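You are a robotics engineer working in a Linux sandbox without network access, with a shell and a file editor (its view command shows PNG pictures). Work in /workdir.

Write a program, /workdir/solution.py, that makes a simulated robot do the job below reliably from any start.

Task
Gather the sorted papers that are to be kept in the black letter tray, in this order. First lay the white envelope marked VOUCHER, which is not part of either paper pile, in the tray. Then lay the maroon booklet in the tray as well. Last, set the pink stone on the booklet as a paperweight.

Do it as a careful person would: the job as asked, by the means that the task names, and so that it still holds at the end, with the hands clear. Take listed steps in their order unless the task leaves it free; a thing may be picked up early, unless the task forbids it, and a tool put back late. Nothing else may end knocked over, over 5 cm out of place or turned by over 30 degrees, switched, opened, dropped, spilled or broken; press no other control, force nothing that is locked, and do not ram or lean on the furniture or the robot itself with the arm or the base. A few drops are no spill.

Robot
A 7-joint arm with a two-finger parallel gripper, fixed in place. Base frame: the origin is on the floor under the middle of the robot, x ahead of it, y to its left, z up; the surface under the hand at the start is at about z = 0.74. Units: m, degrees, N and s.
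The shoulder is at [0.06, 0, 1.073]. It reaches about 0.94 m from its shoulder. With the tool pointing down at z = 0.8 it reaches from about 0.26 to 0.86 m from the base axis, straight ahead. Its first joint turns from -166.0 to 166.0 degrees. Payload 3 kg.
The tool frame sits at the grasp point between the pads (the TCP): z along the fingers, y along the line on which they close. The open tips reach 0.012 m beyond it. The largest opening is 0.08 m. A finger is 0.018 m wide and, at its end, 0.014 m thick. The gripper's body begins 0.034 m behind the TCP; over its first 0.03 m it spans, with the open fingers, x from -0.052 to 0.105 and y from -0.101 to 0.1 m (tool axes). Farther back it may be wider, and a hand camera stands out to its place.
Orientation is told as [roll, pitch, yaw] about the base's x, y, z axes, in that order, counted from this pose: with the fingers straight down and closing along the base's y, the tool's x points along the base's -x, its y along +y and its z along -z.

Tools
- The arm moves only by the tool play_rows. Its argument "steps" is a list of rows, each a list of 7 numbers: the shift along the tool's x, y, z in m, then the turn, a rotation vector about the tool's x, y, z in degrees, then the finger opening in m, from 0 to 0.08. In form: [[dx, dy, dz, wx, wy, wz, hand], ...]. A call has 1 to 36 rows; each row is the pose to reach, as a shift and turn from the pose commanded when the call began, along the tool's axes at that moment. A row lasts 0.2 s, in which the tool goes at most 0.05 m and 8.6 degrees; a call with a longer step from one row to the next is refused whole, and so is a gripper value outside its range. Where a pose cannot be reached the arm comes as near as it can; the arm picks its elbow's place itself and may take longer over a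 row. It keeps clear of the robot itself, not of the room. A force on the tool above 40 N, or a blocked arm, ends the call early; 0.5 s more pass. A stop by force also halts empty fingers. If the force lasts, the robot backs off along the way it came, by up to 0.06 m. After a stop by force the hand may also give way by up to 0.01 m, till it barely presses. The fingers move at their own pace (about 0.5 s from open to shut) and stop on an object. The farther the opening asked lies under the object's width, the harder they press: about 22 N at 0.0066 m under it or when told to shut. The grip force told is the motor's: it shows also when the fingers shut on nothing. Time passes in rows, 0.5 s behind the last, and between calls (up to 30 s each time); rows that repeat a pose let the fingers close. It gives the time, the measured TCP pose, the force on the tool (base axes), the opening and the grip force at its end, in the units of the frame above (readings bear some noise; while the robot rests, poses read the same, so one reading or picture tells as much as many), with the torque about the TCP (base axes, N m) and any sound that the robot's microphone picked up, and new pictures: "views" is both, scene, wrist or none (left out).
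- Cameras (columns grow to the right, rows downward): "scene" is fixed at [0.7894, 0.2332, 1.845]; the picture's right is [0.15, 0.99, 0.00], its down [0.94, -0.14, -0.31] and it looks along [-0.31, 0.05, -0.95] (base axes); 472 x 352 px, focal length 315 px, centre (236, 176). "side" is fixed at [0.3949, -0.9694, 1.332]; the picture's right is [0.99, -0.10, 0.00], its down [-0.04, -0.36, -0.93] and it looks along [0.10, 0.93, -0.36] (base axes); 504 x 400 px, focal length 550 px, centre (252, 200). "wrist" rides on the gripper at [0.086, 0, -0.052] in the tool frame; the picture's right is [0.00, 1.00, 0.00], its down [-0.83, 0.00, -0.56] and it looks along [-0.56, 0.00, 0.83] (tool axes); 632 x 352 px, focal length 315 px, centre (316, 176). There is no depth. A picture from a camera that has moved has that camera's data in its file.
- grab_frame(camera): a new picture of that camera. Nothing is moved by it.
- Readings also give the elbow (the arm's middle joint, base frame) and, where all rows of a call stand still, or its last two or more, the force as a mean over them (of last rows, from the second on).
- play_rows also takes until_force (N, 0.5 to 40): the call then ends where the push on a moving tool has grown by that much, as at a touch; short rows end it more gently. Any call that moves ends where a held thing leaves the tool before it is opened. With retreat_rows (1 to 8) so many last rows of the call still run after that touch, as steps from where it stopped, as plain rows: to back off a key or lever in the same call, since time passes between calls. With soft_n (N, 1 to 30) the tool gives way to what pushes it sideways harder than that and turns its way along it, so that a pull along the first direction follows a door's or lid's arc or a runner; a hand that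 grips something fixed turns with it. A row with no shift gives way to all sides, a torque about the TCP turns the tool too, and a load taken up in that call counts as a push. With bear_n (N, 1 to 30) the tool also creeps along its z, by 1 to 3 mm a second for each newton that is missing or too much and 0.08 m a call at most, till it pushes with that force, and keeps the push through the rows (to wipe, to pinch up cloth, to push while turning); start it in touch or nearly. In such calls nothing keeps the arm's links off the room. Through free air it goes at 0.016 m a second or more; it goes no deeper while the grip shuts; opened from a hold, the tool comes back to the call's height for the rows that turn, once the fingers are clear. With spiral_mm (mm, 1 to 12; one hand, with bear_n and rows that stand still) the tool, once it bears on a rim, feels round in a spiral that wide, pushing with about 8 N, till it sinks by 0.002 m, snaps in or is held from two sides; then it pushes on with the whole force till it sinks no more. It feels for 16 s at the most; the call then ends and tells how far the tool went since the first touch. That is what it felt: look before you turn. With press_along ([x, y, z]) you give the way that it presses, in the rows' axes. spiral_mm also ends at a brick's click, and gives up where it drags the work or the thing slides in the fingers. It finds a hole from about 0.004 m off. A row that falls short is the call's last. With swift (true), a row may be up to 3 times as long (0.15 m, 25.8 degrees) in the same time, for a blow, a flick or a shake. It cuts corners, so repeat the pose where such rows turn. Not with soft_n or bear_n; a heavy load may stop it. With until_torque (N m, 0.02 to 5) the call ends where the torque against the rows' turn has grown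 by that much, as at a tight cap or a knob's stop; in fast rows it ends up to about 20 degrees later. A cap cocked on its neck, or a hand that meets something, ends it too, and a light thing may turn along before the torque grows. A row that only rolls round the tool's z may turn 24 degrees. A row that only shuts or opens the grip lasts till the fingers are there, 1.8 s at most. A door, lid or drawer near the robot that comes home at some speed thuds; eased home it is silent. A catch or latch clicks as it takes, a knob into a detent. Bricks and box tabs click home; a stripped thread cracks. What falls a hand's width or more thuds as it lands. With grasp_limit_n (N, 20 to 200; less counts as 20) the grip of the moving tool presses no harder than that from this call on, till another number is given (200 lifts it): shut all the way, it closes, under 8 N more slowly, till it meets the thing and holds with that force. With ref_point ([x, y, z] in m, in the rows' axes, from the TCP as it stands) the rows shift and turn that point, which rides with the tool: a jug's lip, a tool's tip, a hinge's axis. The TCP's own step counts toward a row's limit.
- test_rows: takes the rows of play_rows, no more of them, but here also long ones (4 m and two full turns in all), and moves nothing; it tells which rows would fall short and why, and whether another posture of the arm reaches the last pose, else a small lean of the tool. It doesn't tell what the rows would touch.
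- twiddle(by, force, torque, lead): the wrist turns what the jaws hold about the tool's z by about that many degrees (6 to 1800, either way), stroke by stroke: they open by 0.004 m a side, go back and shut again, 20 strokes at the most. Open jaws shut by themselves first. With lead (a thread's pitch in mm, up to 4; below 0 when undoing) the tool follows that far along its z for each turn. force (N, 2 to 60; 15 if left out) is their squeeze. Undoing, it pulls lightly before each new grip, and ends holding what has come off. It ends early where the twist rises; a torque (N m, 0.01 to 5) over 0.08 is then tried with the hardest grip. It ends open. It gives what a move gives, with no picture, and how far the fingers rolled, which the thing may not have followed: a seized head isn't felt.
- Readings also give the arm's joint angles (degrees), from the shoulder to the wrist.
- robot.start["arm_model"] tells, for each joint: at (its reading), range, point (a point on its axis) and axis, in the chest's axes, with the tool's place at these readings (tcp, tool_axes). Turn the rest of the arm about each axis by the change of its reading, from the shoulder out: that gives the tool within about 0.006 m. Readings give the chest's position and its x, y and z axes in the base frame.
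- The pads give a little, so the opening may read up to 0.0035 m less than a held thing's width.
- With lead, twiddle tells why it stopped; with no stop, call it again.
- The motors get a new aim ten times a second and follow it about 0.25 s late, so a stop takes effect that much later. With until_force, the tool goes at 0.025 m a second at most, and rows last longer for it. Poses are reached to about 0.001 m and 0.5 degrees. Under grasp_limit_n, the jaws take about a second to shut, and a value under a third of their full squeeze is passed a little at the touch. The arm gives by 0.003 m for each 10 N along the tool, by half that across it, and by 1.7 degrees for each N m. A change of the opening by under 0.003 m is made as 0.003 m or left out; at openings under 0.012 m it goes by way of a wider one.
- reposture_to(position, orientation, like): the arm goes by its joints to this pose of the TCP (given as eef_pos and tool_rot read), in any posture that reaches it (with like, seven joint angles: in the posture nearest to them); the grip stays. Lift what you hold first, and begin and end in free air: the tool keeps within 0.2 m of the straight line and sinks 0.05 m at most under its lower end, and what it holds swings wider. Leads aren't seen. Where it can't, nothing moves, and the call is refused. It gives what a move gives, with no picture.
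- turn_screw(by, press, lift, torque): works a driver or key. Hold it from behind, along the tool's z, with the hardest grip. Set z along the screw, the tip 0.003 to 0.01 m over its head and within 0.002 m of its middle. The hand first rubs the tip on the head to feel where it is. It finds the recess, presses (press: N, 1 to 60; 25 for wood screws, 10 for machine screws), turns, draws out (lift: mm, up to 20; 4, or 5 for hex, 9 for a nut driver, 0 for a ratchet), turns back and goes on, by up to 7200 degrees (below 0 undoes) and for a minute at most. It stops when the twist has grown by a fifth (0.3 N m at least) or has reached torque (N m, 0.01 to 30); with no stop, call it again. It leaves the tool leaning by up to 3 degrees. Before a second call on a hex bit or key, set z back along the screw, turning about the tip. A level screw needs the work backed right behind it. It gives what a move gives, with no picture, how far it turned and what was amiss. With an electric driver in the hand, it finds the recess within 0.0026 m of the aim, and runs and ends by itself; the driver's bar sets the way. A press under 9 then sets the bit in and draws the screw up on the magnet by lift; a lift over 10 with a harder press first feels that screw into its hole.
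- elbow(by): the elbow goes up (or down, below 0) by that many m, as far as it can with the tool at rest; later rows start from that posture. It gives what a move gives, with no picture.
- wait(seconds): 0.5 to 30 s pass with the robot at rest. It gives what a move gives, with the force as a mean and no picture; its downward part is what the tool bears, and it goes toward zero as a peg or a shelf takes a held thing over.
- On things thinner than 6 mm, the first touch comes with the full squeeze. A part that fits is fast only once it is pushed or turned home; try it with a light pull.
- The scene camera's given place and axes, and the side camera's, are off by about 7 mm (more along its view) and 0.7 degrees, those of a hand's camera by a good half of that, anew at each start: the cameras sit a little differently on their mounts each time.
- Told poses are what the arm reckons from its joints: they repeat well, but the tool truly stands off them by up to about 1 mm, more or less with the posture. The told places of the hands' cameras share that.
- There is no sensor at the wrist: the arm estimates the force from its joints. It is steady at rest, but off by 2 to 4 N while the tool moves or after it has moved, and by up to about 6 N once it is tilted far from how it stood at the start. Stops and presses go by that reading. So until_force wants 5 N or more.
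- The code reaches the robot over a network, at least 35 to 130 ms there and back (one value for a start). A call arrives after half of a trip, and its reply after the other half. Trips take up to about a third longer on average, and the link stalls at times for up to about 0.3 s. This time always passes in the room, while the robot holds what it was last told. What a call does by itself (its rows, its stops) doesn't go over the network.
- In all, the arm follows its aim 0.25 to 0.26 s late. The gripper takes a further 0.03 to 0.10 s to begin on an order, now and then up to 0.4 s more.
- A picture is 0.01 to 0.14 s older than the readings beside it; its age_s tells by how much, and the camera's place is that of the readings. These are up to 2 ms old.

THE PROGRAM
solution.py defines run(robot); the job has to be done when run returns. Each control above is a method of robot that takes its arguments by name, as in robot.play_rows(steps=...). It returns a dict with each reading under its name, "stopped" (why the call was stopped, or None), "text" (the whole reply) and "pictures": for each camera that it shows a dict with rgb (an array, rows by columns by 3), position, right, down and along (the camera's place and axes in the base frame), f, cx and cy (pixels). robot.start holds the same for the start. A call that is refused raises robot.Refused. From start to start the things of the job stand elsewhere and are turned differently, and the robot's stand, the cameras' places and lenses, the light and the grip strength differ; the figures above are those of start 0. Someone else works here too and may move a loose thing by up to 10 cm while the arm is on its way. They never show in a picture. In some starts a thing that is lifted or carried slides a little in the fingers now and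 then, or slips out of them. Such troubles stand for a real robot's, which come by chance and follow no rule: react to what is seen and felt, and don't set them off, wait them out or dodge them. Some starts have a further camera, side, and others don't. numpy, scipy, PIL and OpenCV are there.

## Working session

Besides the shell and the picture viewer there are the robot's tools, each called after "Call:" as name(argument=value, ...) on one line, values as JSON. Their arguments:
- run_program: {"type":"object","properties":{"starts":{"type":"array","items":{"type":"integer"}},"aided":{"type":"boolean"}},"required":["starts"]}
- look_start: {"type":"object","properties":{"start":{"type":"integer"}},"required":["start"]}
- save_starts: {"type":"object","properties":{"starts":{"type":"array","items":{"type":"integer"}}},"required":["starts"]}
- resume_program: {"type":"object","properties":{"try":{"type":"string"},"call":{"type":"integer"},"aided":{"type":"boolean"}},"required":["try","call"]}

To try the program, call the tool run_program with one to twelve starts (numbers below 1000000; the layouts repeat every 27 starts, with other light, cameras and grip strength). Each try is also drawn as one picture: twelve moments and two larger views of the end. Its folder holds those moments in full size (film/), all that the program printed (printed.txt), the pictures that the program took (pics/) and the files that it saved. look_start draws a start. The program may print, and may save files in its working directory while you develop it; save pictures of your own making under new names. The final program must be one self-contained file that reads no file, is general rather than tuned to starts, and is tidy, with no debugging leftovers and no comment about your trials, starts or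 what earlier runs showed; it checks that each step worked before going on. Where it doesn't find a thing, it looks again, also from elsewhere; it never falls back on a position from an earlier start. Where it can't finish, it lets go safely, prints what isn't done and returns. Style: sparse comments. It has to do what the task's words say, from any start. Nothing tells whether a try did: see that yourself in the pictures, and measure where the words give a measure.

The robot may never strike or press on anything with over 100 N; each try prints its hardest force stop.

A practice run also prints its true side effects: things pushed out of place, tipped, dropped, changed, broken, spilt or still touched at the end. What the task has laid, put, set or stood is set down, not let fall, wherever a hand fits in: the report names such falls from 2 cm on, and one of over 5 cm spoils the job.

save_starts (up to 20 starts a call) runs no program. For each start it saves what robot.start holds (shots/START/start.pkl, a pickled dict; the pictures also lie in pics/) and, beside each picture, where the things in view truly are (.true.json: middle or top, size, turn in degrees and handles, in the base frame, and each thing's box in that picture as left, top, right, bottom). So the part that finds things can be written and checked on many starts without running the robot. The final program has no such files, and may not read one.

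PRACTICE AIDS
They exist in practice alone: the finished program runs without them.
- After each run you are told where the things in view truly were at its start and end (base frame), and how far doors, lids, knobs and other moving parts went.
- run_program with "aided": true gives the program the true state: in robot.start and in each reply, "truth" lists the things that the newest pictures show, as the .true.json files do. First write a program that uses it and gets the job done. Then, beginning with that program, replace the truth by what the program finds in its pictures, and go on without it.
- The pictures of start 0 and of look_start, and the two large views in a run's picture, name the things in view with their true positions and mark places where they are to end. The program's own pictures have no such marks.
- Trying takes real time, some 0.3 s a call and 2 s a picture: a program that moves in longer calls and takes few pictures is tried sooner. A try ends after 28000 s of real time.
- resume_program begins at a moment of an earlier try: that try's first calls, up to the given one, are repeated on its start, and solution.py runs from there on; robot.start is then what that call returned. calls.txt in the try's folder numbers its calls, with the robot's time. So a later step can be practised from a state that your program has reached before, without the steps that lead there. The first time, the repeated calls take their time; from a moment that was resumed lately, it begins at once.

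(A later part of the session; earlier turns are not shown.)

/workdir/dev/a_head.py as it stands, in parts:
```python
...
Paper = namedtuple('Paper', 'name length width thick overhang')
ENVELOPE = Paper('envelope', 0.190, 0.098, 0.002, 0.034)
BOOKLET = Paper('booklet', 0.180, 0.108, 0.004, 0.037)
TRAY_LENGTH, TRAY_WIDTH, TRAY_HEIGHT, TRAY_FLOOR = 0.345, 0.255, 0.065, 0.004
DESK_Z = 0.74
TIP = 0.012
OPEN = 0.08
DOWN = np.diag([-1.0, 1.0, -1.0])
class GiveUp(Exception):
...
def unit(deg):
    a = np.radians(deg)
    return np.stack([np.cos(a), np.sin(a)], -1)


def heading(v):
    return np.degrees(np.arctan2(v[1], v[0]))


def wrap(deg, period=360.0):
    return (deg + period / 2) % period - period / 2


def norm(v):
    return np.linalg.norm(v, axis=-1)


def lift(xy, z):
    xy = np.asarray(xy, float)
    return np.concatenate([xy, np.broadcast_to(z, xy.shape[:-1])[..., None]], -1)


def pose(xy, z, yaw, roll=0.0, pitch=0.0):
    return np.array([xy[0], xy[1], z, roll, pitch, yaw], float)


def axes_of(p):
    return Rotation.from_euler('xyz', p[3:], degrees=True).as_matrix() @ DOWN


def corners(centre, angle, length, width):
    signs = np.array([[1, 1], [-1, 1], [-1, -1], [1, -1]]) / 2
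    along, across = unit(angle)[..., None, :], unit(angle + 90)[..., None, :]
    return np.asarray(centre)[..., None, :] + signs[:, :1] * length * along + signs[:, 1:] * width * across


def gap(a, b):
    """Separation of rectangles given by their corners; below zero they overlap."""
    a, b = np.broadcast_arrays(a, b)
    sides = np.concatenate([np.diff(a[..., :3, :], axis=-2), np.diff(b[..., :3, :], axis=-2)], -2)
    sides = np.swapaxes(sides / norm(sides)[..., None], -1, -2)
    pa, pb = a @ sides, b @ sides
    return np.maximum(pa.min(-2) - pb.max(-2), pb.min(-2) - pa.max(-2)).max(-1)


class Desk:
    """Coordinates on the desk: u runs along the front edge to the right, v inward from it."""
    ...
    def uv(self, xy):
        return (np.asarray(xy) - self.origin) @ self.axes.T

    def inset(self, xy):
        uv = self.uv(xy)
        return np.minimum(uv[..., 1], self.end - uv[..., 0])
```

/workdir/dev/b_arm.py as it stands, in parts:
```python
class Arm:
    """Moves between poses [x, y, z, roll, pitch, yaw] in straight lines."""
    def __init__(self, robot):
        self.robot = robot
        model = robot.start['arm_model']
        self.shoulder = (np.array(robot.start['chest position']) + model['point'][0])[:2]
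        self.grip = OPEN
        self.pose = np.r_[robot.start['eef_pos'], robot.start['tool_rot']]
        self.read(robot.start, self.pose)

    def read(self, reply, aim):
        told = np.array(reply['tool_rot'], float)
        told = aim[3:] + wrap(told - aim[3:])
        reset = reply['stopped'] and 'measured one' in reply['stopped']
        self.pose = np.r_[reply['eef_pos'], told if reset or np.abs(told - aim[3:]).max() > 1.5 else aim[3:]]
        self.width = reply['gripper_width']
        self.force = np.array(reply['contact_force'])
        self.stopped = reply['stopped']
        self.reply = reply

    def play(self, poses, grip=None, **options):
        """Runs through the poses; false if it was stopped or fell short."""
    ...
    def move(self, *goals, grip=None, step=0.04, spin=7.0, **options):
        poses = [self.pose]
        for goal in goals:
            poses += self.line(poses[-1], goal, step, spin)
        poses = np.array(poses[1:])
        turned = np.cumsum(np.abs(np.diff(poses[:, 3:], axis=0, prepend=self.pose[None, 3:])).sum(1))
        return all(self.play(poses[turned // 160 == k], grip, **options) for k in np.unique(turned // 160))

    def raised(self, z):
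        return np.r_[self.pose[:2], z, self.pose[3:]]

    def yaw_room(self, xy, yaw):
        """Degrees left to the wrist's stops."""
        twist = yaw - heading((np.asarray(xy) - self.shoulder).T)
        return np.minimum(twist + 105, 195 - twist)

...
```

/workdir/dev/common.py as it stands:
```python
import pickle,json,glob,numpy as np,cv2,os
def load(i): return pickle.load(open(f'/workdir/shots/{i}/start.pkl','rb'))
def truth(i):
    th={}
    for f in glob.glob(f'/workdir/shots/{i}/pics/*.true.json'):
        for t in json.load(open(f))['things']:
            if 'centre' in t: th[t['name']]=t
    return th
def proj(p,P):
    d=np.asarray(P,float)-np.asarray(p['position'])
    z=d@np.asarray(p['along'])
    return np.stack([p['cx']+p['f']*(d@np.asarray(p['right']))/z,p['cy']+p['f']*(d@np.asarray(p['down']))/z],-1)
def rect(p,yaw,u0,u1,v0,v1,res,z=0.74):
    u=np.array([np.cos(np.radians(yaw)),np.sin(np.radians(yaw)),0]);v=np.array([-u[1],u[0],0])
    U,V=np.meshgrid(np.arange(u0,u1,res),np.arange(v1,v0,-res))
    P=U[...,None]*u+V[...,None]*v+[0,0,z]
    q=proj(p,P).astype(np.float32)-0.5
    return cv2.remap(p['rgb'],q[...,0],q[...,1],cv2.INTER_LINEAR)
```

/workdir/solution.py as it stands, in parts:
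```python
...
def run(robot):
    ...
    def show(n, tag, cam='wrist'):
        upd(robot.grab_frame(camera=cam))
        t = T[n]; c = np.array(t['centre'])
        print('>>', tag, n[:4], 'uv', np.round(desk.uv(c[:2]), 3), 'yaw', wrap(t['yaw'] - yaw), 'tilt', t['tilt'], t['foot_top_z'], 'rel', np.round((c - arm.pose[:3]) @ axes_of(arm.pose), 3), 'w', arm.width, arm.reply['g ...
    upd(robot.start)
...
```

```bash
cd /workdir; python3 - <<'E'
import re
s=open('dev/a_head.py').read()
s=s.replace("ENVELOPE = Paper(","Spot = namedtuple('Spot', 'centre angle')\nStone = namedtuple('Stone', 'centre angle')\nPress = namedtuple('Press', 'at yaw pitch grip')\n\nENVELOPE = Paper(")
s=s.replace("DESK_Z = 0.74\n","STONE_SIZE = np.array([0.089, 0.066, 0.057])\nDESK_Z = 0.74\nHOVER_Z = DESK_Z + 0.14\nLOOK_Z = DESK_Z + 0.21\n")
s=s.replace('''def gap(a, b):''','''def outline(paper, centre, angle):
    return corners(centre, angle, paper.length, paper.width)


def gap(a, b):''')
open('dev/a_head.py','w').write(s)
s=open('dev/b_arm.py').read()
s=s.replace("""        self.shoulder = (np.array(robot.start['chest position']) + model['point'][0])[:2]
""","""        shoulder = np.array(robot.start['chest position']) + model['point'][0]
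        self.shoulder, self.shoulder_z = shoulder[:2], shoulder[2]
""")
s=s[:s.index("    def yaw_room")]+'''    def bearing(self, xy):
        return heading((np.asarray(xy) - self.shoulder).T)

    def yaw_room(self, xy, yaw):
        """Degrees left to the wrist's stops."""
        twist = yaw - self.bearing(xy)
        return np.minimum(twist + 105, 195 - twist)

    def reaches(self, p):
        axis = axes_of(p)[:, 2]
        back = p[:3] - 0.207 * axis - lift(self.shoulder, self.shoulder_z)
        outward = lift(unit(heading(back)), 0.0)
        outward -= axis * (outward @ axis)
        wrist = back - 0.088 * outward / norm(outward)
        return norm(wrist) < 0.692 and norm(wrist[:2]) > 0.17 and self.yaw_room(p[:2], p[5]) > 0
'''
open('dev/b_arm.py','w').write(s)
E
cat > dev/d_plan.py <<'E'


class Planner:
    """Finds slides that bring a paper to the front edge, square to it and touching nothing."""

    MARGIN = 0.008

    def __init__(self, arm, desk, tray):
        self.arm, self.desk = arm, desk
        self.tray = corners(tray.centre, tray.angle, TRAY_LENGTH, TRAY_WIDTH)
        beyond_end = corners(desk.at([desk.end + 0.26, 0.2]), desk.yaw, 0.4, 1.0)
        back_of_desk = corners(desk.at([0.0, 0.60]), desk.yaw, 2.0, 0.4)
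        self.tall, self.flat = [self.tray, beyond_end], [self.tray, back_of_desk]
        u, v = np.meshgrid(np.arange(desk.end - 0.075, -0.45, -0.02), np.arange(0.06, 0.29, 0.02))
        places = desk.at(np.c_[u.ravel(), v.ravel()])
        distance = norm(places - arm.shoulder)
        self.places = places[(distance > 0.33) & (distance < 0.75)]

    def clearance(self, paper, centres, angles, others):
        shape = outline(paper, centres, angles)
        return np.min([gap(shape, other) for other in self.flat + others], axis=0)

    def slide_clearance(self, paper, starts, goals, angle, others):
        """Least clearance on straight slides; a paper that starts close to something may leave it."""
        starts, goals = np.broadcast_arrays(starts, goals)
        path = starts + np.linspace(0, 1, 14).reshape((-1,) + (1,) * starts.ndim) * (goals - starts)
        shape = outline(paper, path, angle)
        gaps = np.array([gap(shape, other) for other in self.flat + others])
        leaving = (gaps[:, :1] < self.MARGIN) & (gaps > gaps[:, :1] - 0.001)
        gaps[:, :-1] = np.where(leaving, np.maximum(gaps, self.MARGIN), gaps)[:, :-1]
        return gaps.min(axis=(0, 1))

    def route(self, paper, spot, others):
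        """The place to turn at, the turn, and the goal at the edge; None if there is no way."""
        desk = self.desk
        skew = wrap(spot.angle - desk.yaw, 180)
        square = abs(skew) < SQUARE
        us = np.arange(desk.end - 0.125, 0.37, -0.015)
        if square and 0.36 < desk.uv(spot.centre)[0] < desk.end - 0.11:
            us = np.r_[us, desk.uv(spot.centre)[0]]
        goals = desk.at(np.c_[us, np.full(len(us), paper.width / 2 - paper.overhang)])
        places = np.vstack([spot.centre, self.places])
        first = self.slide_clearance(paper, spot.centre, places, spot.angle, others)
        first[0] = 1.0
        last = self.slide_clearance(paper, places[:, None], goals[None], desk.yaw + skew * square, others)
        length = norm(places - spot.centre)[:, None] + norm(places[:, None] - goals)
        length += 0.4 * np.abs(us - 0.5) + 0.12 * (np.arange(len(places)) > 0)[:, None]
        best = None
        for turn in [0.0] if square else [-skew, -skew + np.copysign(180, skew)]:
            room = np.minimum(first[:, None], last)
            if turn:
                angles = spot.angle + np.linspace(0, turn, 16)[:, None]
                turning = self.clearance(paper, places[None], angles, others).min(0) - WIGGLE
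                hand = np.min([gap(corners(places, a, 0.22, 0.11), self.tray) for a in angles[::3, 0]], axis=0)
                turning = np.minimum(turning, hand - WIGGLE)
                if desk.inset(spot.centre) < 0.05 or not self.press(paper, spot, spot.centre, True):
                    turning[0] = -1
                room = np.minimum(room, turning[:, None])
            cost = length + 0.003 * abs(turn) + 8 * np.maximum(0.03 - room, 0)
            cost[room < self.MARGIN] = np.inf
            i, j = np.unravel_index(cost.argmin(), cost.shape)
            if np.isfinite(cost[i, j]) and (best is None or cost[i, j] < best[0]):
                best = cost[i, j], (places[i] if i else None), turn, goals[j]
        return best and best[1:]

    def parking(self, paper, spot, other, other_spot):
        """A place for the other paper that opens a route for this one."""
        fixed = [outline(paper, *spot)]
        room = self.slide_clearance(other, other_spot.centre, self.places, other_spot.angle, fixed)
        final = self.clearance(other, self.places, other_spot.angle, fixed)
        places = self.places[(room >= self.MARGIN) & (final > 0.02)]
        for place in sorted(places, key=lambda p: p @ self.desk.axes[0] - p @ self.desk.axes[1])[:40]:
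            if self.route(paper, spot, [outline(other, place, other_spot.angle)]):
                return place
        return None

    def hand_room(self, xy, yaw):
        body, camera = corners(xy, yaw, 0.09, 0.204), corners(xy - 0.07 * unit(yaw), yaw, 0.08, 0.06)
        return min(gap(part, thing) for part in (body, camera) for thing in self.tall)

    def press(self, paper, spot, goal, spread_only=False, turn=0.0):
        """Where and how to set the fingertips on a paper for a slide to the goal."""
        along, across = unit(spot.angle), unit(spot.angle + 90)
        bearing = self.arm.bearing(spot.centre)
        yaws = bearing + 45 + wrap(spot.angle + 90 - bearing - 45, 180) + np.array([-180, 0, 180])
        options = [(abs(b) + 2 * abs(a), a, b, yaw, 0.0, OPEN) for yaw in yaws for a in (0, -0.02, 0.02)
                   for b in (0, -0.012, 0.012, -0.024, 0.024) if not (spread_only and (a or b))]
        if not spread_only:
            options += [(0.2 + abs(a) + abs(b) + pitch / 500, a, b, bearing + twist, pitch, 0.0)
                        for a in (0, -0.035, 0.035, -0.065, 0.065) for b in (0, -0.025, 0.025)
                        for twist, pitch in [(t, 0.0) for t in range(-60, 180, 30)] + [(165, 20.0), (165, 35.0)]]
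        best = None
        for cost, a, b, yaw, pitch, grip in options:
            if best and cost > best[0]:
                continue
            at = spot.centre + a * along + b * across
            ends = [(at, yaw), (at + goal - spot.centre, yaw + turn)]
            if not all(self.arm.reaches(pose(xy, z, y, pitch=pitch)) for xy, y in ends for z in (DESK_Z, HOVER_Z)):
                continue
            tips = [xy + s * (grip / 2 + 0.007) * unit(y + 90) for xy, y in ends for s in (-1, 1)]
            if self.desk.inset(tips).min() < 0.018 or min(self.hand_room(*end) for end in ends) < 0.004:
                continue
            cost += abs(yaw - self.arm.pose[5]) / 1e5 + max(0, 25 - min(self.arm.yaw_room(*end) for end in ends)) / 1e3
            if best is None or cost < best[0]:
                best = cost, Press(at, yaw, pitch, grip)
        return best and best[1]
E
cat > dev/e_job.py <<'E'


class Job:
    def __init__(self, robot):
        self.arm = Arm(robot)
        self.eye = Eye(robot)
        self.desk = self.tray = self.stone = None
        self.spots = {}
        self.todo = ['the envelope is not in the tray', 'the booklet is not in the tray',
                     'the stone is not on the booklet']

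    def do(self):
        self.survey()
        for paper in (ENVELOPE, BOOKLET):
            self.file(paper)
            self.todo.pop(0)
        self.weigh_down()
        self.todo.pop(0)

    def travel(self, goal, grip=None):
        arm = self.arm
        z = max(arm.pose[2], goal[2], HOVER_Z)
        way = [arm.raised(HOVER_Z)] if arm.pose[2] < HOVER_Z - 0.02 else []
        if goal[2] < HOVER_Z - 0.02:
            way.append(np.r_[goal[:2], z, goal[3:]])
        return arm.move(*way, goal, grip=grip)

    def look_at(self, xy, z=LOOK_Z, yaw=None):
        """A wrist picture from above with the point near its middle."""
        arm = self.arm
        yaw = arm.bearing(xy) if yaw is None else yaw
        at = xy - (0.62 * (z - DESK_Z) - 0.06) * unit(yaw)
        distance = np.clip(norm(at - arm.shoulder), 0.34, 0.72)
        self.travel(pose(arm.shoulder + distance * unit(arm.bearing(at)), z, yaw), OPEN)
        return self.eye.shoot()

    def survey(self):
        eye = self.eye
        self.desk = desk = eye.stub_desk(self.arm)
        self.travel(pose(desk.at([0.36, 0.16]), DESK_Z + 0.31, desk.yaw), OPEN)
        eye.tag = 'survey'
        eye.shoot(); eye.shoot('scene')
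        self.look_at(desk.at([0.45, 0.2]), DESK_Z + 0.28, desk.yaw + 60)
        self.spots = {p: eye.paper(None, p) for p in (ENVELOPE, BOOKLET)}
        self.tray = eye.tray(None)
        self.see_tray()

    def see_tray(self):
        self.eye.tag = 'tray'
        picture = self.look_at(self.tray.centre, DESK_Z + 0.36)
        self.tray = self.eye.tray(picture)
        return picture

    def in_tray(self, paper, spot):
        local = (outline(paper, *spot) - self.tray.centre) @ unit(np.array([0, 90]) + self.tray.angle).T
        return bool((np.abs(local) < [TRAY_LENGTH / 2, TRAY_WIDTH / 2]).all())

    def find(self, paper):
        self.eye.tag = 'find'
        spot = self.spots[paper]
        near_edge = self.desk.uv(spot.centre)[1] < 0.06 and self.desk.uv(spot.centre)[0] > 0.3
        if near_edge:
            picture = self.look_at(self.desk.at([self.desk.uv(spot.centre)[0], 0.05]), yaw=self.desk.yaw)
        else:
            picture = self.look_at(spot.centre)
        self.spots[paper] = self.eye.paper(picture, paper)
        return self.spots[paper]

    def file(self, paper):
        other = BOOKLET if paper is ENVELOPE else ENVELOPE
        for _ in range(25):
            spot = self.find(paper)
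            log(paper.name, np.round(self.desk.uv(spot.centre), 3), round(wrap(spot.angle - self.desk.yaw, 180)))
            if self.in_tray(paper, spot):
                return
            if self.graspable(paper, spot):
                if self.take(paper, spot):
                    self.lay(paper)
                continue
            planner = Planner(self.arm, self.desk, self.tray)
            others = [] if self.in_tray(other, self.spots[other]) else [outline(other, *self.spots[other])]
            route = planner.route(paper, spot, others)
            if route:
                place, turn, goal = route
                if place is not None:
                    self.stroke(planner, paper, place)
                elif turn:
                    self.stroke(planner, paper, spot.centre, turn)
                else:
                    short = 0.008 if norm(goal - spot.centre) > 0.04 else 0.0
                    self.stroke(planner, paper, goal + short * self.desk.axes[1])
                continue
            place = planner.parking(paper, spot, other, self.find(other)) if others else None
            if place is None:
                raise GiveUp(f'no free way to slide the {paper.name} to the edge')
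            self.stroke(planner, other, place)
            self.find(other)
        raise GiveUp(f'the {paper.name} could not be moved')

    def stroke(self, planner, paper, goal, turn=0.0):
        """Presses the fingertips on a paper and drags it to the goal, or turns it in place."""
        arm, spot = self.arm, self.spots[paper]
        twist = np.clip(turn * (1.4 if paper is ENVELOPE else 1.05), -60, 60)
        press = planner.press(paper, spot, goal, bool(turn), twist)
        log('  stroke', np.round(self.desk.uv(goal), 3), round(twist), press and np.round(press[1:], 2))
        if press is None:
            raise GiveUp(f'the {paper.name} is out of reach')
        self.travel(pose(press.at, HOVER_Z, press.yaw, pitch=press.pitch), press.grip)
        self.eye.tag = 'hover'
        seen = self.eye.paper(self.eye.shoot(), paper)
        if seen is None or norm(seen.centre - spot.centre) > 0.01 or abs(wrap(seen.angle - spot.angle, 180)) > 8:
            log('  moved')
            self.spots[paper] = seen or spot
            return
        top = DESK_Z + paper.thick + TIP
        arm.move(arm.raised(top + 0.014))
        arm.move(arm.raised(top - 0.008), step=0.005, until_force=6)
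        bear = dict(bear_n=14, press_along=(axes_of(arm.pose).T @ [0, 0, -1]).tolist())
        arm.play([arm.pose] * 4, **bear)
        start = arm.pose
        if turn:
            # A paper only turns with the fingers while it also slides.
            rows = 6 * int(np.ceil(abs(twist) / 11))
            yaws = start[5] + twist * np.arange(1, rows + 1) / rows
            sway = WIGGLE * np.sin(np.arange(1, rows + 1) * np.pi / 3)
            arm.play([pose(start[:2] + s * unit(yaw), start[2], yaw) for s, yaw in zip(sway, yaws)], **bear)
        else:
            arm.move(start + np.r_[goal - spot.centre, 0, 0, 0, 0], step=0.012, **bear)
        if arm.stopped: log('  STOP', arm.stopped[:90])
        self.spots[paper] = Spot(spot.centre + arm.pose[:2] - start[:2], spot.angle + np.clip(turn, -50, 50))
        arm.move(arm.raised(start[2] + 0.01), arm.raised(HOVER_Z))

    def overhang(self, paper, spot):
        return paper.width / 2 - self.desk.uv(spot.centre)[1]

    def graspable(self, paper, spot):
        return (abs(wrap(spot.angle - self.desk.yaw, 180)) < SQUARE
                and self.overhang(paper, spot) > paper.overhang - 0.005
                and 0.35 < self.desk.uv(spot.centre)[0] < self.desk.end - 0.09)

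    def take(self, paper, spot):
        """Pinches the overhanging long side with a level hand and lifts the paper over the desk."""
        arm = self.arm
        yaw = self.desk.yaw + wrap(spot.angle - self.desk.yaw, 180)
        inward = unit(yaw + 90)
        self.depth = min(self.overhang(paper, spot) - TIP - 0.007, 0.018)
        at = spot.centre - (paper.width / 2 - self.depth) * inward
        z = DESK_Z + paper.thick / 2 + 0.0005
        before = at - 0.06 * inward
        self.spots[paper] = spot
        if not arm.move(pose(before, z + 0.16, yaw, 45), pose(before, z + 0.06, yaw, 90), pose(before, z, yaw, 90), grip=0.04):
            log('  STOP', arm.stopped)
        arm.move(pose(at, z, yaw, 90), step=0.01, until_force=8)
        if arm.stopped: log('  STOP', arm.stopped[:90])
        arm.play([arm.pose] * 2, grip=0.0)
        log('  shut', arm.width, arm.reply['grasp_force'], arm.force)
        ok = arm.move(pose(at, z + 0.02, yaw, 90), pose(at + 0.02 * inward, z + 0.09, yaw, 45),
                      pose(at + 0.13 * inward, z + 0.10, yaw, 45), step=0.02, spin=5)
        log('  up', arm.width, arm.stopped)
        self.spots[paper] = Spot(arm.pose[:2], spot.angle)
        return ok and arm.width > 0.0005

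    def lay(self, paper):
        """Stands the far edge on the tray's floor and lets the near edge down on the lower finger."""
        arm, tray = self.arm, self.tray
        slope = np.radians(45)
        yaw = self.desk.yaw + 135 + wrap(tray.angle - 90 - self.desk.yaw - 135, 180)
        ahead = unit(yaw + 90)
        floor = DESK_Z + TRAY_FLOOR + (ENVELOPE.thick if paper is BOOKLET else 0)
        near_edge = tray.centre - 0.005 * ahead
        reach = paper.width - self.depth
        at = near_edge + (paper.width - reach * np.cos(slope)) * ahead
        z = floor + 0.002 + reach * np.sin(slope)
        carry = DESK_Z + TRAY_HEIGHT + 0.095
        ok = arm.move(arm.raised(carry), pose(at, carry, yaw, 45), step=0.03, spin=6)
        log('  over', ok, arm.width, arm.stopped, np.round(arm.reply['joint angles']))
        self.spots[paper] = Spot(arm.pose[:2], arm.pose[5])
        if not ok or arm.width < 0.0005:
            return
        self.eye.tag = 'over'
        self.eye.shoot()
        ok = arm.move(pose(at, z + 0.025, yaw, 45), step=0.02)
        arm.move(pose(at, z, yaw, 45), step=0.005, until_force=6)
        log('  down', ok, arm.stopped, arm.force, np.round(arm.reply['joint angles']))
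        arm.play([arm.pose] * 2, grip=0.02)
        arm.play([arm.pose] * 2, grip=0.05)
        arm.play([arm.pose] * 2, grip=OPEN)
        self.eye.tag = 'open'
        self.eye.shoot(); log('  open', self.eye.T[self.eye.N[paper.name]]['foot_top_z'])
        at = near_edge + (OPEN / 2 * np.sin(slope) - TIP * np.cos(slope) + 0.004) * ahead
        z = floor + 0.007 + TIP * np.sin(slope) + (OPEN / 2 + 0.014) * np.cos(slope)
        arm.move(pose(at, z, yaw, 45), step=0.005, until_force=8)
        self.eye.shoot(); log('  low', self.eye.T[self.eye.N[paper.name]]['foot_top_z'], arm.stopped)
        at = at - 0.016 * ahead
        arm.move(pose(at, z, yaw, 45), step=0.004, until_force=8)
        self.eye.shoot(); log('  back', self.eye.T[self.eye.N[paper.name]]['foot_top_z'], arm.stopped)
        arm.move(pose(at, carry, yaw, 45))
        self.spots[paper] = Spot(near_edge + paper.width / 2 * ahead, yaw)

    def weigh_down(self):
        arm, eye = self.arm, self.eye
        for _ in range(4):
            stone = eye.stone(None)
            bearing = arm.bearing(stone.centre[:2])
            eye.tag = 'stone'
            for side in (-0.06, 0.06):
                at = stone.centre[:2] + side * unit(bearing + 90) - 0.05 * unit(bearing)
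                self.travel(pose(at, stone.centre[2] + 0.13, bearing + 165, pitch=32), OPEN)
                stone = eye.stone(eye.shoot())
            yaw = bearing + 105 + wrap(stone.angle - bearing - 105, 180)
            for pitch in (0, 10, 20, 25, 30, 35):
                p = pose(stone.centre[:2], stone.centre[2], yaw, pitch=pitch)
                if arm.reaches(p):
                    break
            axis = np.r_[axes_of(p)[:, 2], 0, 0, 0]
            self.travel(p - 0.08 * axis)
            eye.tag = 'stonehover'
            seen = eye.stone(eye.shoot())
            if norm(seen.centre - stone.centre) > 0.005:
                log('stone moved'); continue
            arm.move(p - 0.045 * axis, step=0.02)
            arm.move(p - 0.007 * axis, step=0.008, until_force=6)
            log('stone', pitch, arm.stopped, np.round(arm.pose - p, 3), np.round(arm.reply['joint angles']))
            arm.play([arm.pose] * 2, grip=0.0)
            log('  shut', arm.width, arm.reply['grasp_force'], arm.force)
            grasp_z = arm.pose[2]
            carry = DESK_Z + TRAY_HEIGHT + 0.07
            ok = arm.move(arm.raised(grasp_z + 0.02), np.r_[arm.pose[:2] - 0.02 * unit(bearing), carry, arm.pose[3:]], step=0.015)
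            eye.tag = 'stoneheld'
            eye.shoot()
            log('  up', ok, arm.width, arm.force, arm.stopped)
            target = self.spots[BOOKLET].centre
            offset = arm.pose[:2] + 0.02 * unit(bearing) - stone.centre[:2]
            at = target + offset
            ok = ok and arm.move(np.r_[at, carry, arm.pose[3:]], step=0.025)
            log('  over', ok, arm.width, arm.stopped)
            if not ok:
                eye.shoot('scene'); continue
            z = DESK_Z + TRAY_FLOOR + 0.006 + grasp_z - (stone.centre[2] - STONE_SIZE[2] / 2)
            arm.move(arm.raised(z + 0.02), step=0.02)
            arm.move(arm.raised(z - 0.01), step=0.005, until_force=6)
            log('  down', arm.pose[2] - z, arm.stopped, arm.force)
            arm.play([arm.pose] * 3, grip=OPEN)
            arm.move(arm.pose - 0.07 * axis, step=0.015)
            eye.tag = 'final'
            self.look_at(target, DESK_Z + 0.25)
            return


def run(robot):
    job = Job(robot)
    try:
        job.do()
    except GiveUp as reason:
        print('Not done:', reason)
    finally:
        job.eye.dump()
E
cat > dev/c_stub.py <<'E'


import pickle
def log(*a):
    print(*a)


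class Eye:
    N = {'envelope': 'voucher envelope', 'booklet': 'maroon booklet'}

    def __init__(self, robot):
        self.robot, self.T, self.rec, self.tag = robot, {}, [], 'start'
        self.note(robot.start)

    def note(self, r):
        for t in r['truth']:
            if 'centre' in t:
                old = self.T.get(t['name'])
                if old and norm(np.array(old['centre']) - t['centre']) > 0.01 and t['name'] in ('letter tray', 'rose quartz stone'):
                    log('!! moved', t['name'], old['centre'], old['yaw'], t['centre'], t['yaw'])
                self.T[t['name']] = t
            elif t['name'] == 'letter tray':
                self.T['traytop'] = t
        for cam, p in r['pictures'].items():
            self.rec.append(dict(tag=self.tag, cam=cam, pic=p, T=dict(self.T), seen=[t['name'] for t in r['truth']], reply={k: v for k, v in r.items() if k not in ('pictures', 'truth')}))

    def shoot(self, cam='wrist'):
        r = self.robot.grab_frame(camera=cam)
        self.note(r)
        return r['pictures'][cam]

    def stub_desk(self, arm):
        st = self.T['rose quartz stone']; yaw = st['yaw'] - 5
        u, v = unit(yaw), unit(yaw + 90)
        d = np.array(st['centre'][:2]) - arm.shoulder
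        return Desk(yaw, arm.shoulder + v * (d @ v - 0.46), d @ u + 1.045)

    def paper(self, pic, paper):
        t = self.T[self.N[paper.name]]
        if t['tilt']: log('  TILT', t)
        return Spot(np.array(t['centre'][:2]), t['yaw'] + (90 if paper is BOOKLET else 0))

    def tray(self, pic):
        t = self.T['traytop']
        return Spot(np.array(t['top'][:2]), t['yaw'] + 90)

    def stone(self, pic):
        t = self.T['rose quartz stone']
        return Stone(np.array(t['centre']), t['yaw'] + 90)

    def dump(self):
        pickle.dump(self.rec, open('rec.pkl', 'wb'))
E
sed -i 's/^OPEN = 0.08/OPEN = 0.08\nSQUARE = 8.0\nWIGGLE = 0.015/' dev/a_head.py
cat dev/a_head.py dev/b_arm.py dev/c_stub.py dev/d_plan.py dev/e_job.py > solution.py
cat > dev/p1.py <<'E'
import sys,time; sys.path.insert(0,'/workdir')
from solution import *
from common import load
import json,glob
class R: pass
for i in range(27):
    r=R(); r.start=load(i); r.start['truth']=[t for f in glob.glob(f'/workdir/shots/{i}/pics/*.true.json') for t in json.load(open(f))['things']]
    arm=Arm(r); eye=Eye(r); desk=eye.stub_desk(arm); tray=eye.tray(None)
    P=Planner(arm,desk,tray); e=eye.paper(None,ENVELOPE); b=eye.paper(None,BOOKLET)
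    t=time.time(); o=f'{i} end {desk.end:.2f} '
    for p,s,ot in ((ENVELOPE,e,[outline(BOOKLET,*b)]),(BOOKLET,b,[])):
        rt=P.route(p,s,ot)
        o+=f'| {np.round(desk.uv(s.centre),2)} '
        if rt:
            pr=P.press(p,s,rt[0] if rt[0] is not None else (s.centre if rt[1] else rt[2]))
            o+=f'{None if rt[0] is None else np.round(desk.uv(rt[0]),2)} {rt[1]:.0f} {desk.uv(rt[2])[0]:.2f} {pr and (pr.pitch,pr.grip)}'
        else:
            pk=P.parking(p,s,BOOKLET,b); o+=f'PARK {None if pk is None else desk.uv(pk).round(2)}'
    print(o,f'{time.time()-t:.1f}s')
E
cd dev; python3 p1.py
```

```text
0 end 0.65 | [0.49 0.22] [0.51 0.12] 72 0.51 (0.0, 0.08)| [0.29 0.27] None -28 0.40 (0.0, 0.08) 0.6s
1 end 0.65 | [0.5  0.25] None -16 0.51 (0.0, 0.08)| [0.28 0.2 ] None -81 0.37 (0.0, 0.08) 0.5s
2 end 0.70 | [0.48 0.17] [0.52 0.06] -58 0.51 (0.0, 0.08)| [0.31 0.13] [0.36 0.06] 90 0.38 (0.0, 0.08) 0.6s
3 end 0.64 | [0.51 0.15] None 87 0.50 (0.0, 0.08)| [0.2  0.08] None 30 0.38 (0.0, 0.08) 0.4s
4 end 0.74 | [0.53 0.13] None 9 0.52 (0.0, 0.08)| [0.3  0.07] None -27 0.37 (0.0, 0.08) 0.7s
5 end 0.70 | [0.53 0.09] [0.58 0.06] 82 0.56 (0.0, 0.08)| [0.34 0.12] None 0 0.38 (0.0, 0.08) 0.6s
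6 end 0.70 | [0.58 0.17] None -19 0.53 (0.0, 0.08)| [0.29 0.08] None -33 0.38 (0.0, 0.08) 0.6s
7 end 0.65 | [0.55 0.15] None 0 0.51 (0.0, 0.08)| [0.2  0.17] [0.25 0.12] -89 0.37 (0.0, 0.08) 0.4s
8 end 0.70 | [0.49 0.17] [0.52 0.12] 50 0.50 (0.0, 0.08)| [0.27 0.18] None -34 0.38 (0.0, 0.08) 0.6s
9 end 0.65 | [0.48 0.24] None 31 0.51 (0.0, 0.08)| [0.23 0.12] [0.31 0.06] 29 0.37 (0.0, 0.08) 0.5s
10 end 0.70 | [0.62 0.21] None -83 0.53 (0.0, 0.08)| [0.26 0.25] None -19 0.38 (0.0, 0.08) 0.6s
11 end 0.70 | [0.46 0.17] [0.48 0.08] 79 0.50 (0.0, 0.08)| [0.28 0.26] None -80 0.39 (0.0, 0.08) 0.6s
12 end 0.75 | [0.67 0.11] [0.65 0.06] 51 0.62 (0.0, 0.08)| [0.4  0.24] None -33 0.49 (0.0, 0.08) 0.7s
13 end 0.75 | [0.71 0.16] [0.65 0.06] -88 0.62 (20.0, 0.0)| [0.42 0.1 ] None 85 0.46 (0.0, 0.08) 0.7s
14 end 0.70 | [0.39 0.06] None -11 0.41 (0.0, 0.08)| [0.33 0.25] None 24 0.42 (0.0, 0.08) 0.6s
15 end 0.75 | [0.61 0.2 ] [0.61 0.08] -14 0.59 (0.0, 0.08)| [0.37 0.17] None 0 0.44 (0.0, 0.08) 0.7s
16 end 0.70 | [0.62 0.15] None 77 0.56 (0.0, 0.08)| [0.29 0.23] None 14 0.39 (0.0, 0.08) 0.6s
17 end 0.70 | [0.47 0.17] None -43 0.50 (0.0, 0.08)| [0.28 0.12] [0.32 0.08] 85 0.38 (0.0, 0.08) 0.6s
18 end 0.69 | [0.52 0.25] None 61 0.51 (0.0, 0.08)| [0.29 0.15] None 39 0.37 (0.0, 0.08) 0.6s
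19 end 0.75 | [0.57 0.18] None -66 0.50 (0.0, 0.08)| [0.28 0.11] None 89 0.38 (0.0, 0.08) 0.7s
20 end 0.70 | [0.48 0.23] None 0 0.50 (0.0, 0.08)| [0.27 0.21] [0.32 0.12] 17 0.38 (0.0, 0.08) 0.6s
21 end 0.75 | [0.66 0.22] [0.65 0.06] -12 0.62 (20.0, 0.0)| [0.41 0.13] None -23 0.46 (0.0, 0.08) 0.7s
22 end 0.74 | [0.4  0.13] [0.42 0.06] -66 0.45 (0.0, 0.08)| [0.25 0.26] None -89 0.37 (0.0, 0.08) 0.6s
23 end 0.70 | [0.59 0.14] None -35 0.54 (0.0, 0.08)| [0.36 0.19] [0.4 0.1] 86 0.44 (0.0, 0.08) 0.6s
24 end 0.75 | [0.53 0.08] None 19 0.50 (0.0, 0.08)| [0.45 0.25] None 0 0.50 (0.0, 0.08) 0.7s
25 end 0.75 | [0.65 0.16] None 0 0.59 (0.0, 0.08)| [0.34 0.17] None 0 0.40 (0.0, 0.08) 0.6s
26 end 0.75 | [0.62 0.21] None 0 0.53 (20.0, 0.0)| [0.38 0.24] [0.45 0.06] -71 0.47 (0.0, 0.08) 0.7s
```

```bash
cd /workdir; sed -i 's/np.arange(0.06, 0.29, 0.02))/np.arange(0.085, 0.29, 0.02))/; s/length += 0.4 \* np.abs(us - 0.5)/length += np.abs(us - 0.5)/; s/us = np.arange(desk.end - 0.125, 0.37, -0.015)/us = np.arange(desk.end - 0.125, 0.39, -0.015)/; s/if square and 0.36 < /if square and 0.38 < /; s/desk.inset(spot.centre) < 0.05 or/desk.inset(spot.centre) < 0.07 or/; s/np.arange(desk.end - 0.075, -0.45/np.arange(desk.end - 0.08, -0.45/' dev/d_plan.py; cat dev/a_head.py dev/b_arm.py dev/c_stub.py dev/d_plan.py dev/e_job.py > solution.py; cd dev; python3 p1.py | grep -c PARK
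```

```text
0
```

Call:
run_program(starts=[1,2,3], aided=true)

```text
start 1: the program ran to its end; ended at 230 s after 141 calls; force stops 0; side effects: rose quartz stone was let fall 3 cm into its place; picture: runs/009_start1/film.png
truly, at the start (base frame, m): voucher envelope middle [0.796, 0.035, 0.741], turned 151.0 degrees; letter tray top [0.276, 0.371, 0.744], turned -135.0 degrees; maroon booklet middle [0.61, 0.151, 0.742], turned 126.0 degrees; rose quartz stone middle [0.312, 0.817, 0.803], turned -40.0 degrees
truly, at the end (base frame, m): voucher envelope middle [0.245, 0.403, 0.745], turned -135.0 degrees; letter tray top [0.276, 0.371, 0.744], turned -135.0 degrees; maroon booklet middle [0.24, 0.407, 0.747], turned 135.0 degrees; rose quartz stone middle [0.24, 0.407, 0.778], turned -40.0 degrees; letter tray middle [0.276, 0.371, 0.772], turned -135.0 degrees
truly, parts that move: button of the front black pen slides from 0 (shut) to 6 (open) mm: -0 at the start, -0 to -0 on the way, -0 at the end; button of the side black pen slides from 0 (shut) to 6 (open) mm: -0 at the start, -0 to -0 on the way, -0 at the end; button of the rear black pen slides from 0 (shut) to 6 (open) mm: -0 at the start, -0 to -0 on the way, -0 at the end; button of the blue pen slides from 0 (shut) to 6 (open) mm: -0 at the start, -0 to -0 on the way, -0 at the end; top pages of the notebook turns from 0 (shut) to 178 (open) degrees: -0 at the start, -0 to -0 on the way, -0 at the end; near louvred closet door turns from 0 (shut) to 75 (open) degrees: 0 at the start, 0 to 0 on the way, 0 at the end
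envelope [0.496 0.249] 16
  stroke [0.496 0.249] -22 [61.    0.    0.08]
envelope [0.499 0.252] 2
  stroke [0.499 0.023] 0 [47.    0.    0.08]
envelope [0.504 0.049] 2
  stroke [0.504 0.015] 0 [47.    0.    0.08]
envelope [0.505 0.021] 2
  stroke [0.505 0.015] 0 [47.    0.    0.08]
envelope [0.506 0.017] 2
  shut 0.0011 23.6 [-2.8  1.2  4.8]
  up 0.0011 None
  over True 0.0011 None [  8.   4.  44. 148.  66.  47. -48.]
  down True None [-1.3 -0.5 -1. ] [  9.  25.  43. 144.  66.  31. -58.]
  open [0.744, 0.783]
  low [0.744, 0.765] None
  back [0.744, 0.746] None
envelope [-0.154  0.12 ] -90
booklet [0.282 0.2  ] 81
  stroke [0.282 0.2  ] -60 [1.26e+02 0.00e+00 8.00e-02]
booklet [0.282 0.2  ] 23
  stroke [0.282 0.2  ] -24 [68.    0.    0.08]
booklet [0.283 0.2  ] 0
  stroke [0.491 0.025] 0 [45.    0.    0.08]
booklet [0.49  0.026] 0
  stroke [0.491 0.017] 0 [45.    0.    0.08]
booklet [0.491 0.018] 0
  shut 0.0036 24.6 [-2.9  3.4  4. ]
  up 0.0036 None
  over True 0.0036 None [-11.   6.  64. 148.  65.  44. -47.]
  down True None [-0.6  2.  -0.6] [ -2.  29.  54. 145.  60.  26. -53.]
  open [0.744, 0.792]
  low [0.744, 0.767] None
  back [0.745, 0.749] None
booklet [-0.16   0.119] -90
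stone 35 None [-0.002 -0.004  0.006  0.     0.     0.   ] [ -86.  -72.  149.   63.   22.   20. -158.]
  shut 0.0644 23.7 [-0.2 -1.1  2.4]
!! moved rose quartz stone [0.312, 0.817, 0.803] -40.0 [0.307, 0.797, 0.869] -40.0
  up True 0.0644 [-2.1  2.3 -2.4] None
  over True 0.0644 None
  down 0.04640000000000011 None [-2.5  0.7 -0.5]
!! moved rose quartz stone [0.307, 0.797, 0.869] -40.0 [0.24, 0.407, 0.778] -40.0

start 2: the program ran to its end; ended at 280 s after 168 calls; force stops 1, the hardest at 40 N; side effects: none; picture: runs/009_start2/film.png
truly, at the start (base frame, m): voucher envelope middle [0.691, -0.05, 0.741], turned 13.0 degrees; letter tray top [0.35, 0.245, 0.744], turned 21.0 degrees; maroon booklet middle [0.543, 0.051, 0.742], turned -45.0 degrees; rose quartz stone middle [0.312, 0.746, 0.803], turned -40.0 degrees; letter tray middle [0.35, 0.245, 0.772], turned 21.0 degrees; note sheet middle [0.418, 0.612, 0.74], its own corners [[0.33, 0.631, 0.74], [0.366, 0.538, 0.74], [0.506, 0.592, 0.74], [0.47, 0.685, 0.74]], 100% lying open; navy box lid middle [0.219, 0.737, 0.759], turned -47.0 degrees; dried starfish middle [0.205, 0.762, 0.783], turned 3.0 degrees; navy keepsake box middle [0.219, 0.737, 0.755], turned -47.0 degrees
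truly, at the end (base frame, m): voucher envelope middle [0.333, 0.288, 0.745], turned 21.0 degrees; letter tray top [0.35, 0.245, 0.744], turned 21.0 degrees; maroon booklet middle [0.332, 0.295, 0.747], turned -69.0 degrees; rose quartz stone middle [0.334, 0.296, 0.778], turned -42.0 degrees; letter tray middle [0.35, 0.245, 0.772], turned 21.0 degrees
truly, parts that move: button of the front black pen slides from 0 (shut) to 6 (open) mm: -0 at the start, -0 to -0 on the way, -0 at the end; button of the side black pen slides from 0 (shut) to 6 (open) mm: -0 at the start, -0 to -0 on the way, -0 at the end; top pages of the notebook turns from 0 (shut) to 178 (open) degrees: -0 at the start, -0 to -0 on the way, -0 at the end; near louvred closet door turns from 0 (shut) to 75 (open) degrees: 0 at the start, 0 to 0 on the way, 0 at the end
envelope [0.482 0.165] 58
  stroke [0.516 0.085] 0 [-77.     0.     0.08]
envelope [0.512 0.106] 57
  stroke [0.512 0.106] -60 [1.02e+02 0.00e+00 8.00e-02]
envelope [0.516 0.109] 22
  stroke [0.516 0.109] -31 [67.    0.    0.08]
envelope [0.518 0.113] 4
  stroke [0.496 0.023] 0 [49.    0.    0.08]
  STOP stopped in row 7: the force on the tool passed its limit at 40 N (the readings are from af
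envelope [0.51  0.063] 4
  stroke [0.496 0.023] 0 [49.    0.    0.08]
envelope [0.499 0.03 ] 4
  stroke [0.499 0.015] 0 [49.    0.    0.08]
envelope [0.5   0.018] 4
  shut 0.0012 38.8 [0.  0.6 2.1]
  up 0.0012 None
  over True 0.0012 None [ 31.  -5.   1. 157.  73.  47. -51.]
  down True None [0.6 1.6 2.5] [ 36.  14.  -3. 151.  87.  45. -69.]
  open [0.744, 0.782]
  low [0.744, 0.764] None
  back [0.744, 0.746] None
envelope [-0.011  0.151] 66
booklet [0.305 0.132] -90
  stroke [0.376 0.085] 0 [1.35e+02 0.00e+00 8.00e-02]
booklet [0.375 0.087] -90
  stroke [0.375 0.087] -60 [1.35e+02 0.00e+00 8.00e-02]
booklet [0.376 0.088] 35
  stroke [0.376 0.088] -37 [80.    0.    0.08]
booklet [0.378 0.089] 0
  stroke [0.496 0.025] 0 [45.    0.    0.08]
booklet [0.496 0.027] 0
  stroke [0.496 0.017] 0 [45.    0.    0.08]
booklet [0.496 0.017] 0
  shut 0.0035 39.0 [-0.3  0.2  2.2]
  up 0.0035 None
  over True 0.0035 None [ 30.  -5.   3. 157.  74.  46. -51.]
  down True None [ 1.5 -0.4 -0.5] [ 30.  13.   4. 152.  87.  43. -68.]
  open [0.744, 0.791]
  low [0.745, 0.749] None
  back [0.745, 0.749] None
booklet [-0.016  0.155] 66
stone 10 None [-0.001 -0.001  0.007  0.     0.     0.   ] [  49.   65.   36.   67.  -46.   52. -138.]
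  shut 0.0644 39.0 [0.7 1.3 0.9]
!! moved rose quartz stone [0.312, 0.746, 0.803] -40.0 [0.306, 0.727, 0.868] -40.0
  up True 0.0644 [-1.3  0.5 -3.4] None
  over True 0.0644 None
  down 0.0009000000000000119 stopped in row 6: the force on the tool changed by as much as was asked; the commanded pose now lies on the row's line, as far along as the tool got [ 1.7 -0.2 -1.3]
!! moved rose quartz stone [0.306, 0.727, 0.868] -40.0 [0.334, 0.296, 0.778] -42.0

start 3: the program ran to its end; ended at 253 s after 151 calls; force stops 0; side effects: none; picture: runs/009_start3/film.png
truly, at the start (base frame, m): voucher envelope middle [0.44, -0.506, 0.741], turned -177.0 degrees; letter tray top [0.426, 0.094, 0.744], turned 79.0 degrees; maroon booklet middle [0.365, -0.195, 0.742], turned 150.0 degrees; rose quartz stone middle [0.749, 0.407, 0.803], turned -85.0 degrees; letter tray middle [0.426, 0.094, 0.772], turned 79.0 degrees; navy box lid middle [0.676, 0.466, 0.759], turned -92.0 degrees; dried starfish middle [0.684, 0.494, 0.783], turned -42.0 degrees; note sheet middle [0.728, 0.237, 0.74], its own corners [[0.68, 0.313, 0.74], [0.639, 0.221, 0.74], [0.776, 0.16, 0.74], [0.817, 0.252, 0.74]], 100% lying open
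truly, at the end (base frame, m): voucher envelope middle [0.382, 0.103, 0.745], turned 79.0 degrees; letter tray top [0.426, 0.094, 0.744], turned 79.0 degrees; maroon booklet middle [0.376, 0.105, 0.747], turned -11.0 degrees; rose quartz stone middle [0.374, 0.105, 0.778], turned -85.0 degrees; letter tray middle [0.426, 0.094, 0.772], turned 79.0 degrees; note sheet middle [0.728, 0.237, 0.74], its own corners [[0.68, 0.313, 0.74], [0.639, 0.221, 0.74], [0.776, 0.16, 0.74], [0.817, 0.252, 0.74]], 100% lying open
truly, parts that move: button of the front black pen slides from 0 (shut) to 6 (open) mm: -0 at the start, -0 to -0 on the way, -0 at the end; top pages of the notebook turns from 0 (shut) to 178 (open) degrees: -0 at the start, -0 to -0 on the way, -0 at the end; near louvred closet door turns from 0 (shut) to 75 (open) degrees: 0 at the start, 0 to 0 on the way, 0 at the end
envelope [0.506 0.151] -87
  stroke [0.506 0.151] 60 [-8.7e+01  0.0e+00  8.0e-02]
envelope [0.519 0.164] -49
  stroke [0.519 0.164] 60 [-49.     0.     0.08]
envelope [0.525 0.171] -11
  stroke [0.525 0.171] 15 [-11.     0.     0.08]
envelope [0.528 0.169] -2
  stroke [0.498 0.023] 0 [-2.    0.    0.08]
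envelope [0.507 0.042] -2
  stroke [0.498 0.015] 0 [-2.    0.    0.08]
envelope [0.501 0.021] -2
  stroke [0.501 0.015] 0 [-2.    0.    0.08]
envelope [0.502 0.017] -2
  shut 0.0011 26.7 [-3.2 -1.3  3.5]
  up 0.0011 None
  over True 0.0011 None [ -6.   9.  16. 136.  12.  78. -76.]
  down True None [ 2.5  3.2 -0.3] [ -5.  22.  14. 135.  10.  66. -77.]
  open [0.744, 0.782]
  low [0.744, 0.764] None
  back [0.744, 0.746] None
envelope [-0.102  0.092] -11
booklet [0.195 0.076] -30
  stroke [0.195 0.076] 32 [-30.     0.     0.08]
booklet [0.195 0.072] -2
  stroke [0.498 0.025] 0 [-2.    0.    0.08]
booklet [0.498 0.026] -2
  stroke [0.498 0.017] 0 [-2.    0.    0.08]
booklet [0.497 0.018] -2
  shut 0.0037 27.1 [-1.8 -0.7  4. ]
  up 0.0037 None
  over True 0.0037 None [-43.  13.  52. 137.   6.  77. -70.]
  down True None [ 1.7  2.  -0.1] [-38.  29.  45. 137.  -5.  65. -64.]
  open [0.744, 0.792]
  low [0.744, 0.768] None
  back [0.745, 0.749] None
booklet [-0.105  0.086] -11
stone 10 None [-0.001 -0.     0.008  0.     0.     0.   ] [-126.  -69.  142.   61.   38.   52. -168.]
  shut 0.0648 27.0 [ 0.2 -1.6  0.8]
!! moved rose quartz stone [0.749, 0.407, 0.803] -85.0 [0.731, 0.396, 0.868] -85.0
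  up True 0.0648 [ 1.2 -1.2 -4.5] None
  over True 0.0648 None
  down -0.0005999999999999339 stopped in row 7: the force on the tool changed by as much as was asked; the commanded pose now lies on the row's line, as far along as the tool got [ 1.4 -0.8 -3.9]
!! moved rose quartz stone [0.731, 0.396, 0.868] -85.0 [0.374, 0.105, 0.778] -85.0
```

```bash
cd /workdir; python3 - <<'E'
s=open('dev/b_arm.py').read()
s=s.replace("""        self.reply = reply
""","""        self.joints = np.array(reply['joint angles'])
        self.reply = reply
""")
s=s.replace("""    def raised(self, z):""","""    def straighten(self, limit):
        \"\"\"Brings the elbow back on top if it has swung aside. Only for use in free air.\"\"\"
        if abs(self.joints[2]) < limit:
            return
        bearing, here = self.bearing(self.pose[:2]), self.pose
        like = [bearing, self.joints[1] * np.cos(np.radians(self.joints[2])), 0, self.joints[3], 0,
                self.joints[5], bearing - here[5]]
        try:
            before = self.joints
            self.read(self.robot.reposture_to(position=here[:3].tolist(), orientation=wrap(here[3:]).tolist(),
                                              like=[float(a) for a in like]), here)
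            log('  straighten', before.round(), self.joints.round(), self.stopped)
        except self.robot.Refused as e:
            log('  refused', e)

    def raised(self, z):""")
open('dev/b_arm.py','w').write(s)
s=open('dev/e_job.py').read()
s=s.replace("""        z = max(arm.pose[2], goal[2], HOVER_Z)
        way = [arm.raised(HOVER_Z)] if arm.pose[2] < HOVER_Z - 0.02 else []
        if goal[2] < HOVER_Z - 0.02:
            way.append(np.r_[goal[:2], z, goal[3:]])
        return arm.move(*way, goal, grip=grip)
""","""        if arm.pose[2] < HOVER_Z - 0.02:
            arm.move(arm.raised(HOVER_Z))
        arm.straighten(25)
        above = np.r_[goal[:2], max(goal[2], HOVER_Z), goal[3:]]
        for _ in range(2):
            arrived = arm.move(above, grip=grip)
            if not arrived: log('  travel short', arm.stopped, arm.joints)
            arm.straighten(40 if arrived else 0)
            if arrived:
                break
        return arrived and (goal[2] >= HOVER_Z or arm.move(goal))
""")
s=s.replace("log('  down', arm.pose[2] - z, arm.stopped, arm.force)","log('  down', round(arm.pose[2] - z, 4), str(arm.stopped)[:30], arm.force, arm.joints)")
s=s.replace("bear = dict(bear_n=14,","bear = dict(bear_n=14 if turn else 10,")
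open('dev/e_job.py','w').write(s)
s=open('dev/c_stub.py').read()
s=s.replace("    print(*a)","    print(*a, file=LOG, flush=True)").replace("def log","LOG = open('log.txt', 'w')\nnp.set_printoptions(suppress=True, linewidth=200)\ndef log")
s=s.replace("and t['name'] in ('letter tray', 'rose quartz stone'):","and (t['name'] == 'letter tray' or t['name'] == 'rose quartz stone' and self.tag not in ('stoneheld', 'final')):")
open('dev/c_stub.py','w').write(s)
E
cat dev/a_head.py dev/b_arm.py dev/c_stub.py dev/d_plan.py dev/e_job.py > solution.py; ls -la runs/009_start1
```

```text
total 27124
drwxr-xr-x  4 agent agent     4096 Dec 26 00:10 .
drwxr-xr-x 11 agent agent     4096 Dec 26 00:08 ..
-rw-r--r--  1 agent agent     2962 Jan  1  1970 calls.txt
drwxr-xr-x  2 agent agent     4096 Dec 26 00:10 film
-rw-r--r--  1 agent agent  1335493 Jan  1  1970 film.png
drwxr-xr-x  2 agent agent     4096 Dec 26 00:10 pics
-rw-r--r--  1 agent agent     1615 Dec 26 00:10 printed.txt
-rw-r--r--  1 agent agent 26382336 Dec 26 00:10 rec.pkl
-rw-r--r--  1 agent agent    26827 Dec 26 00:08 solution.py
```

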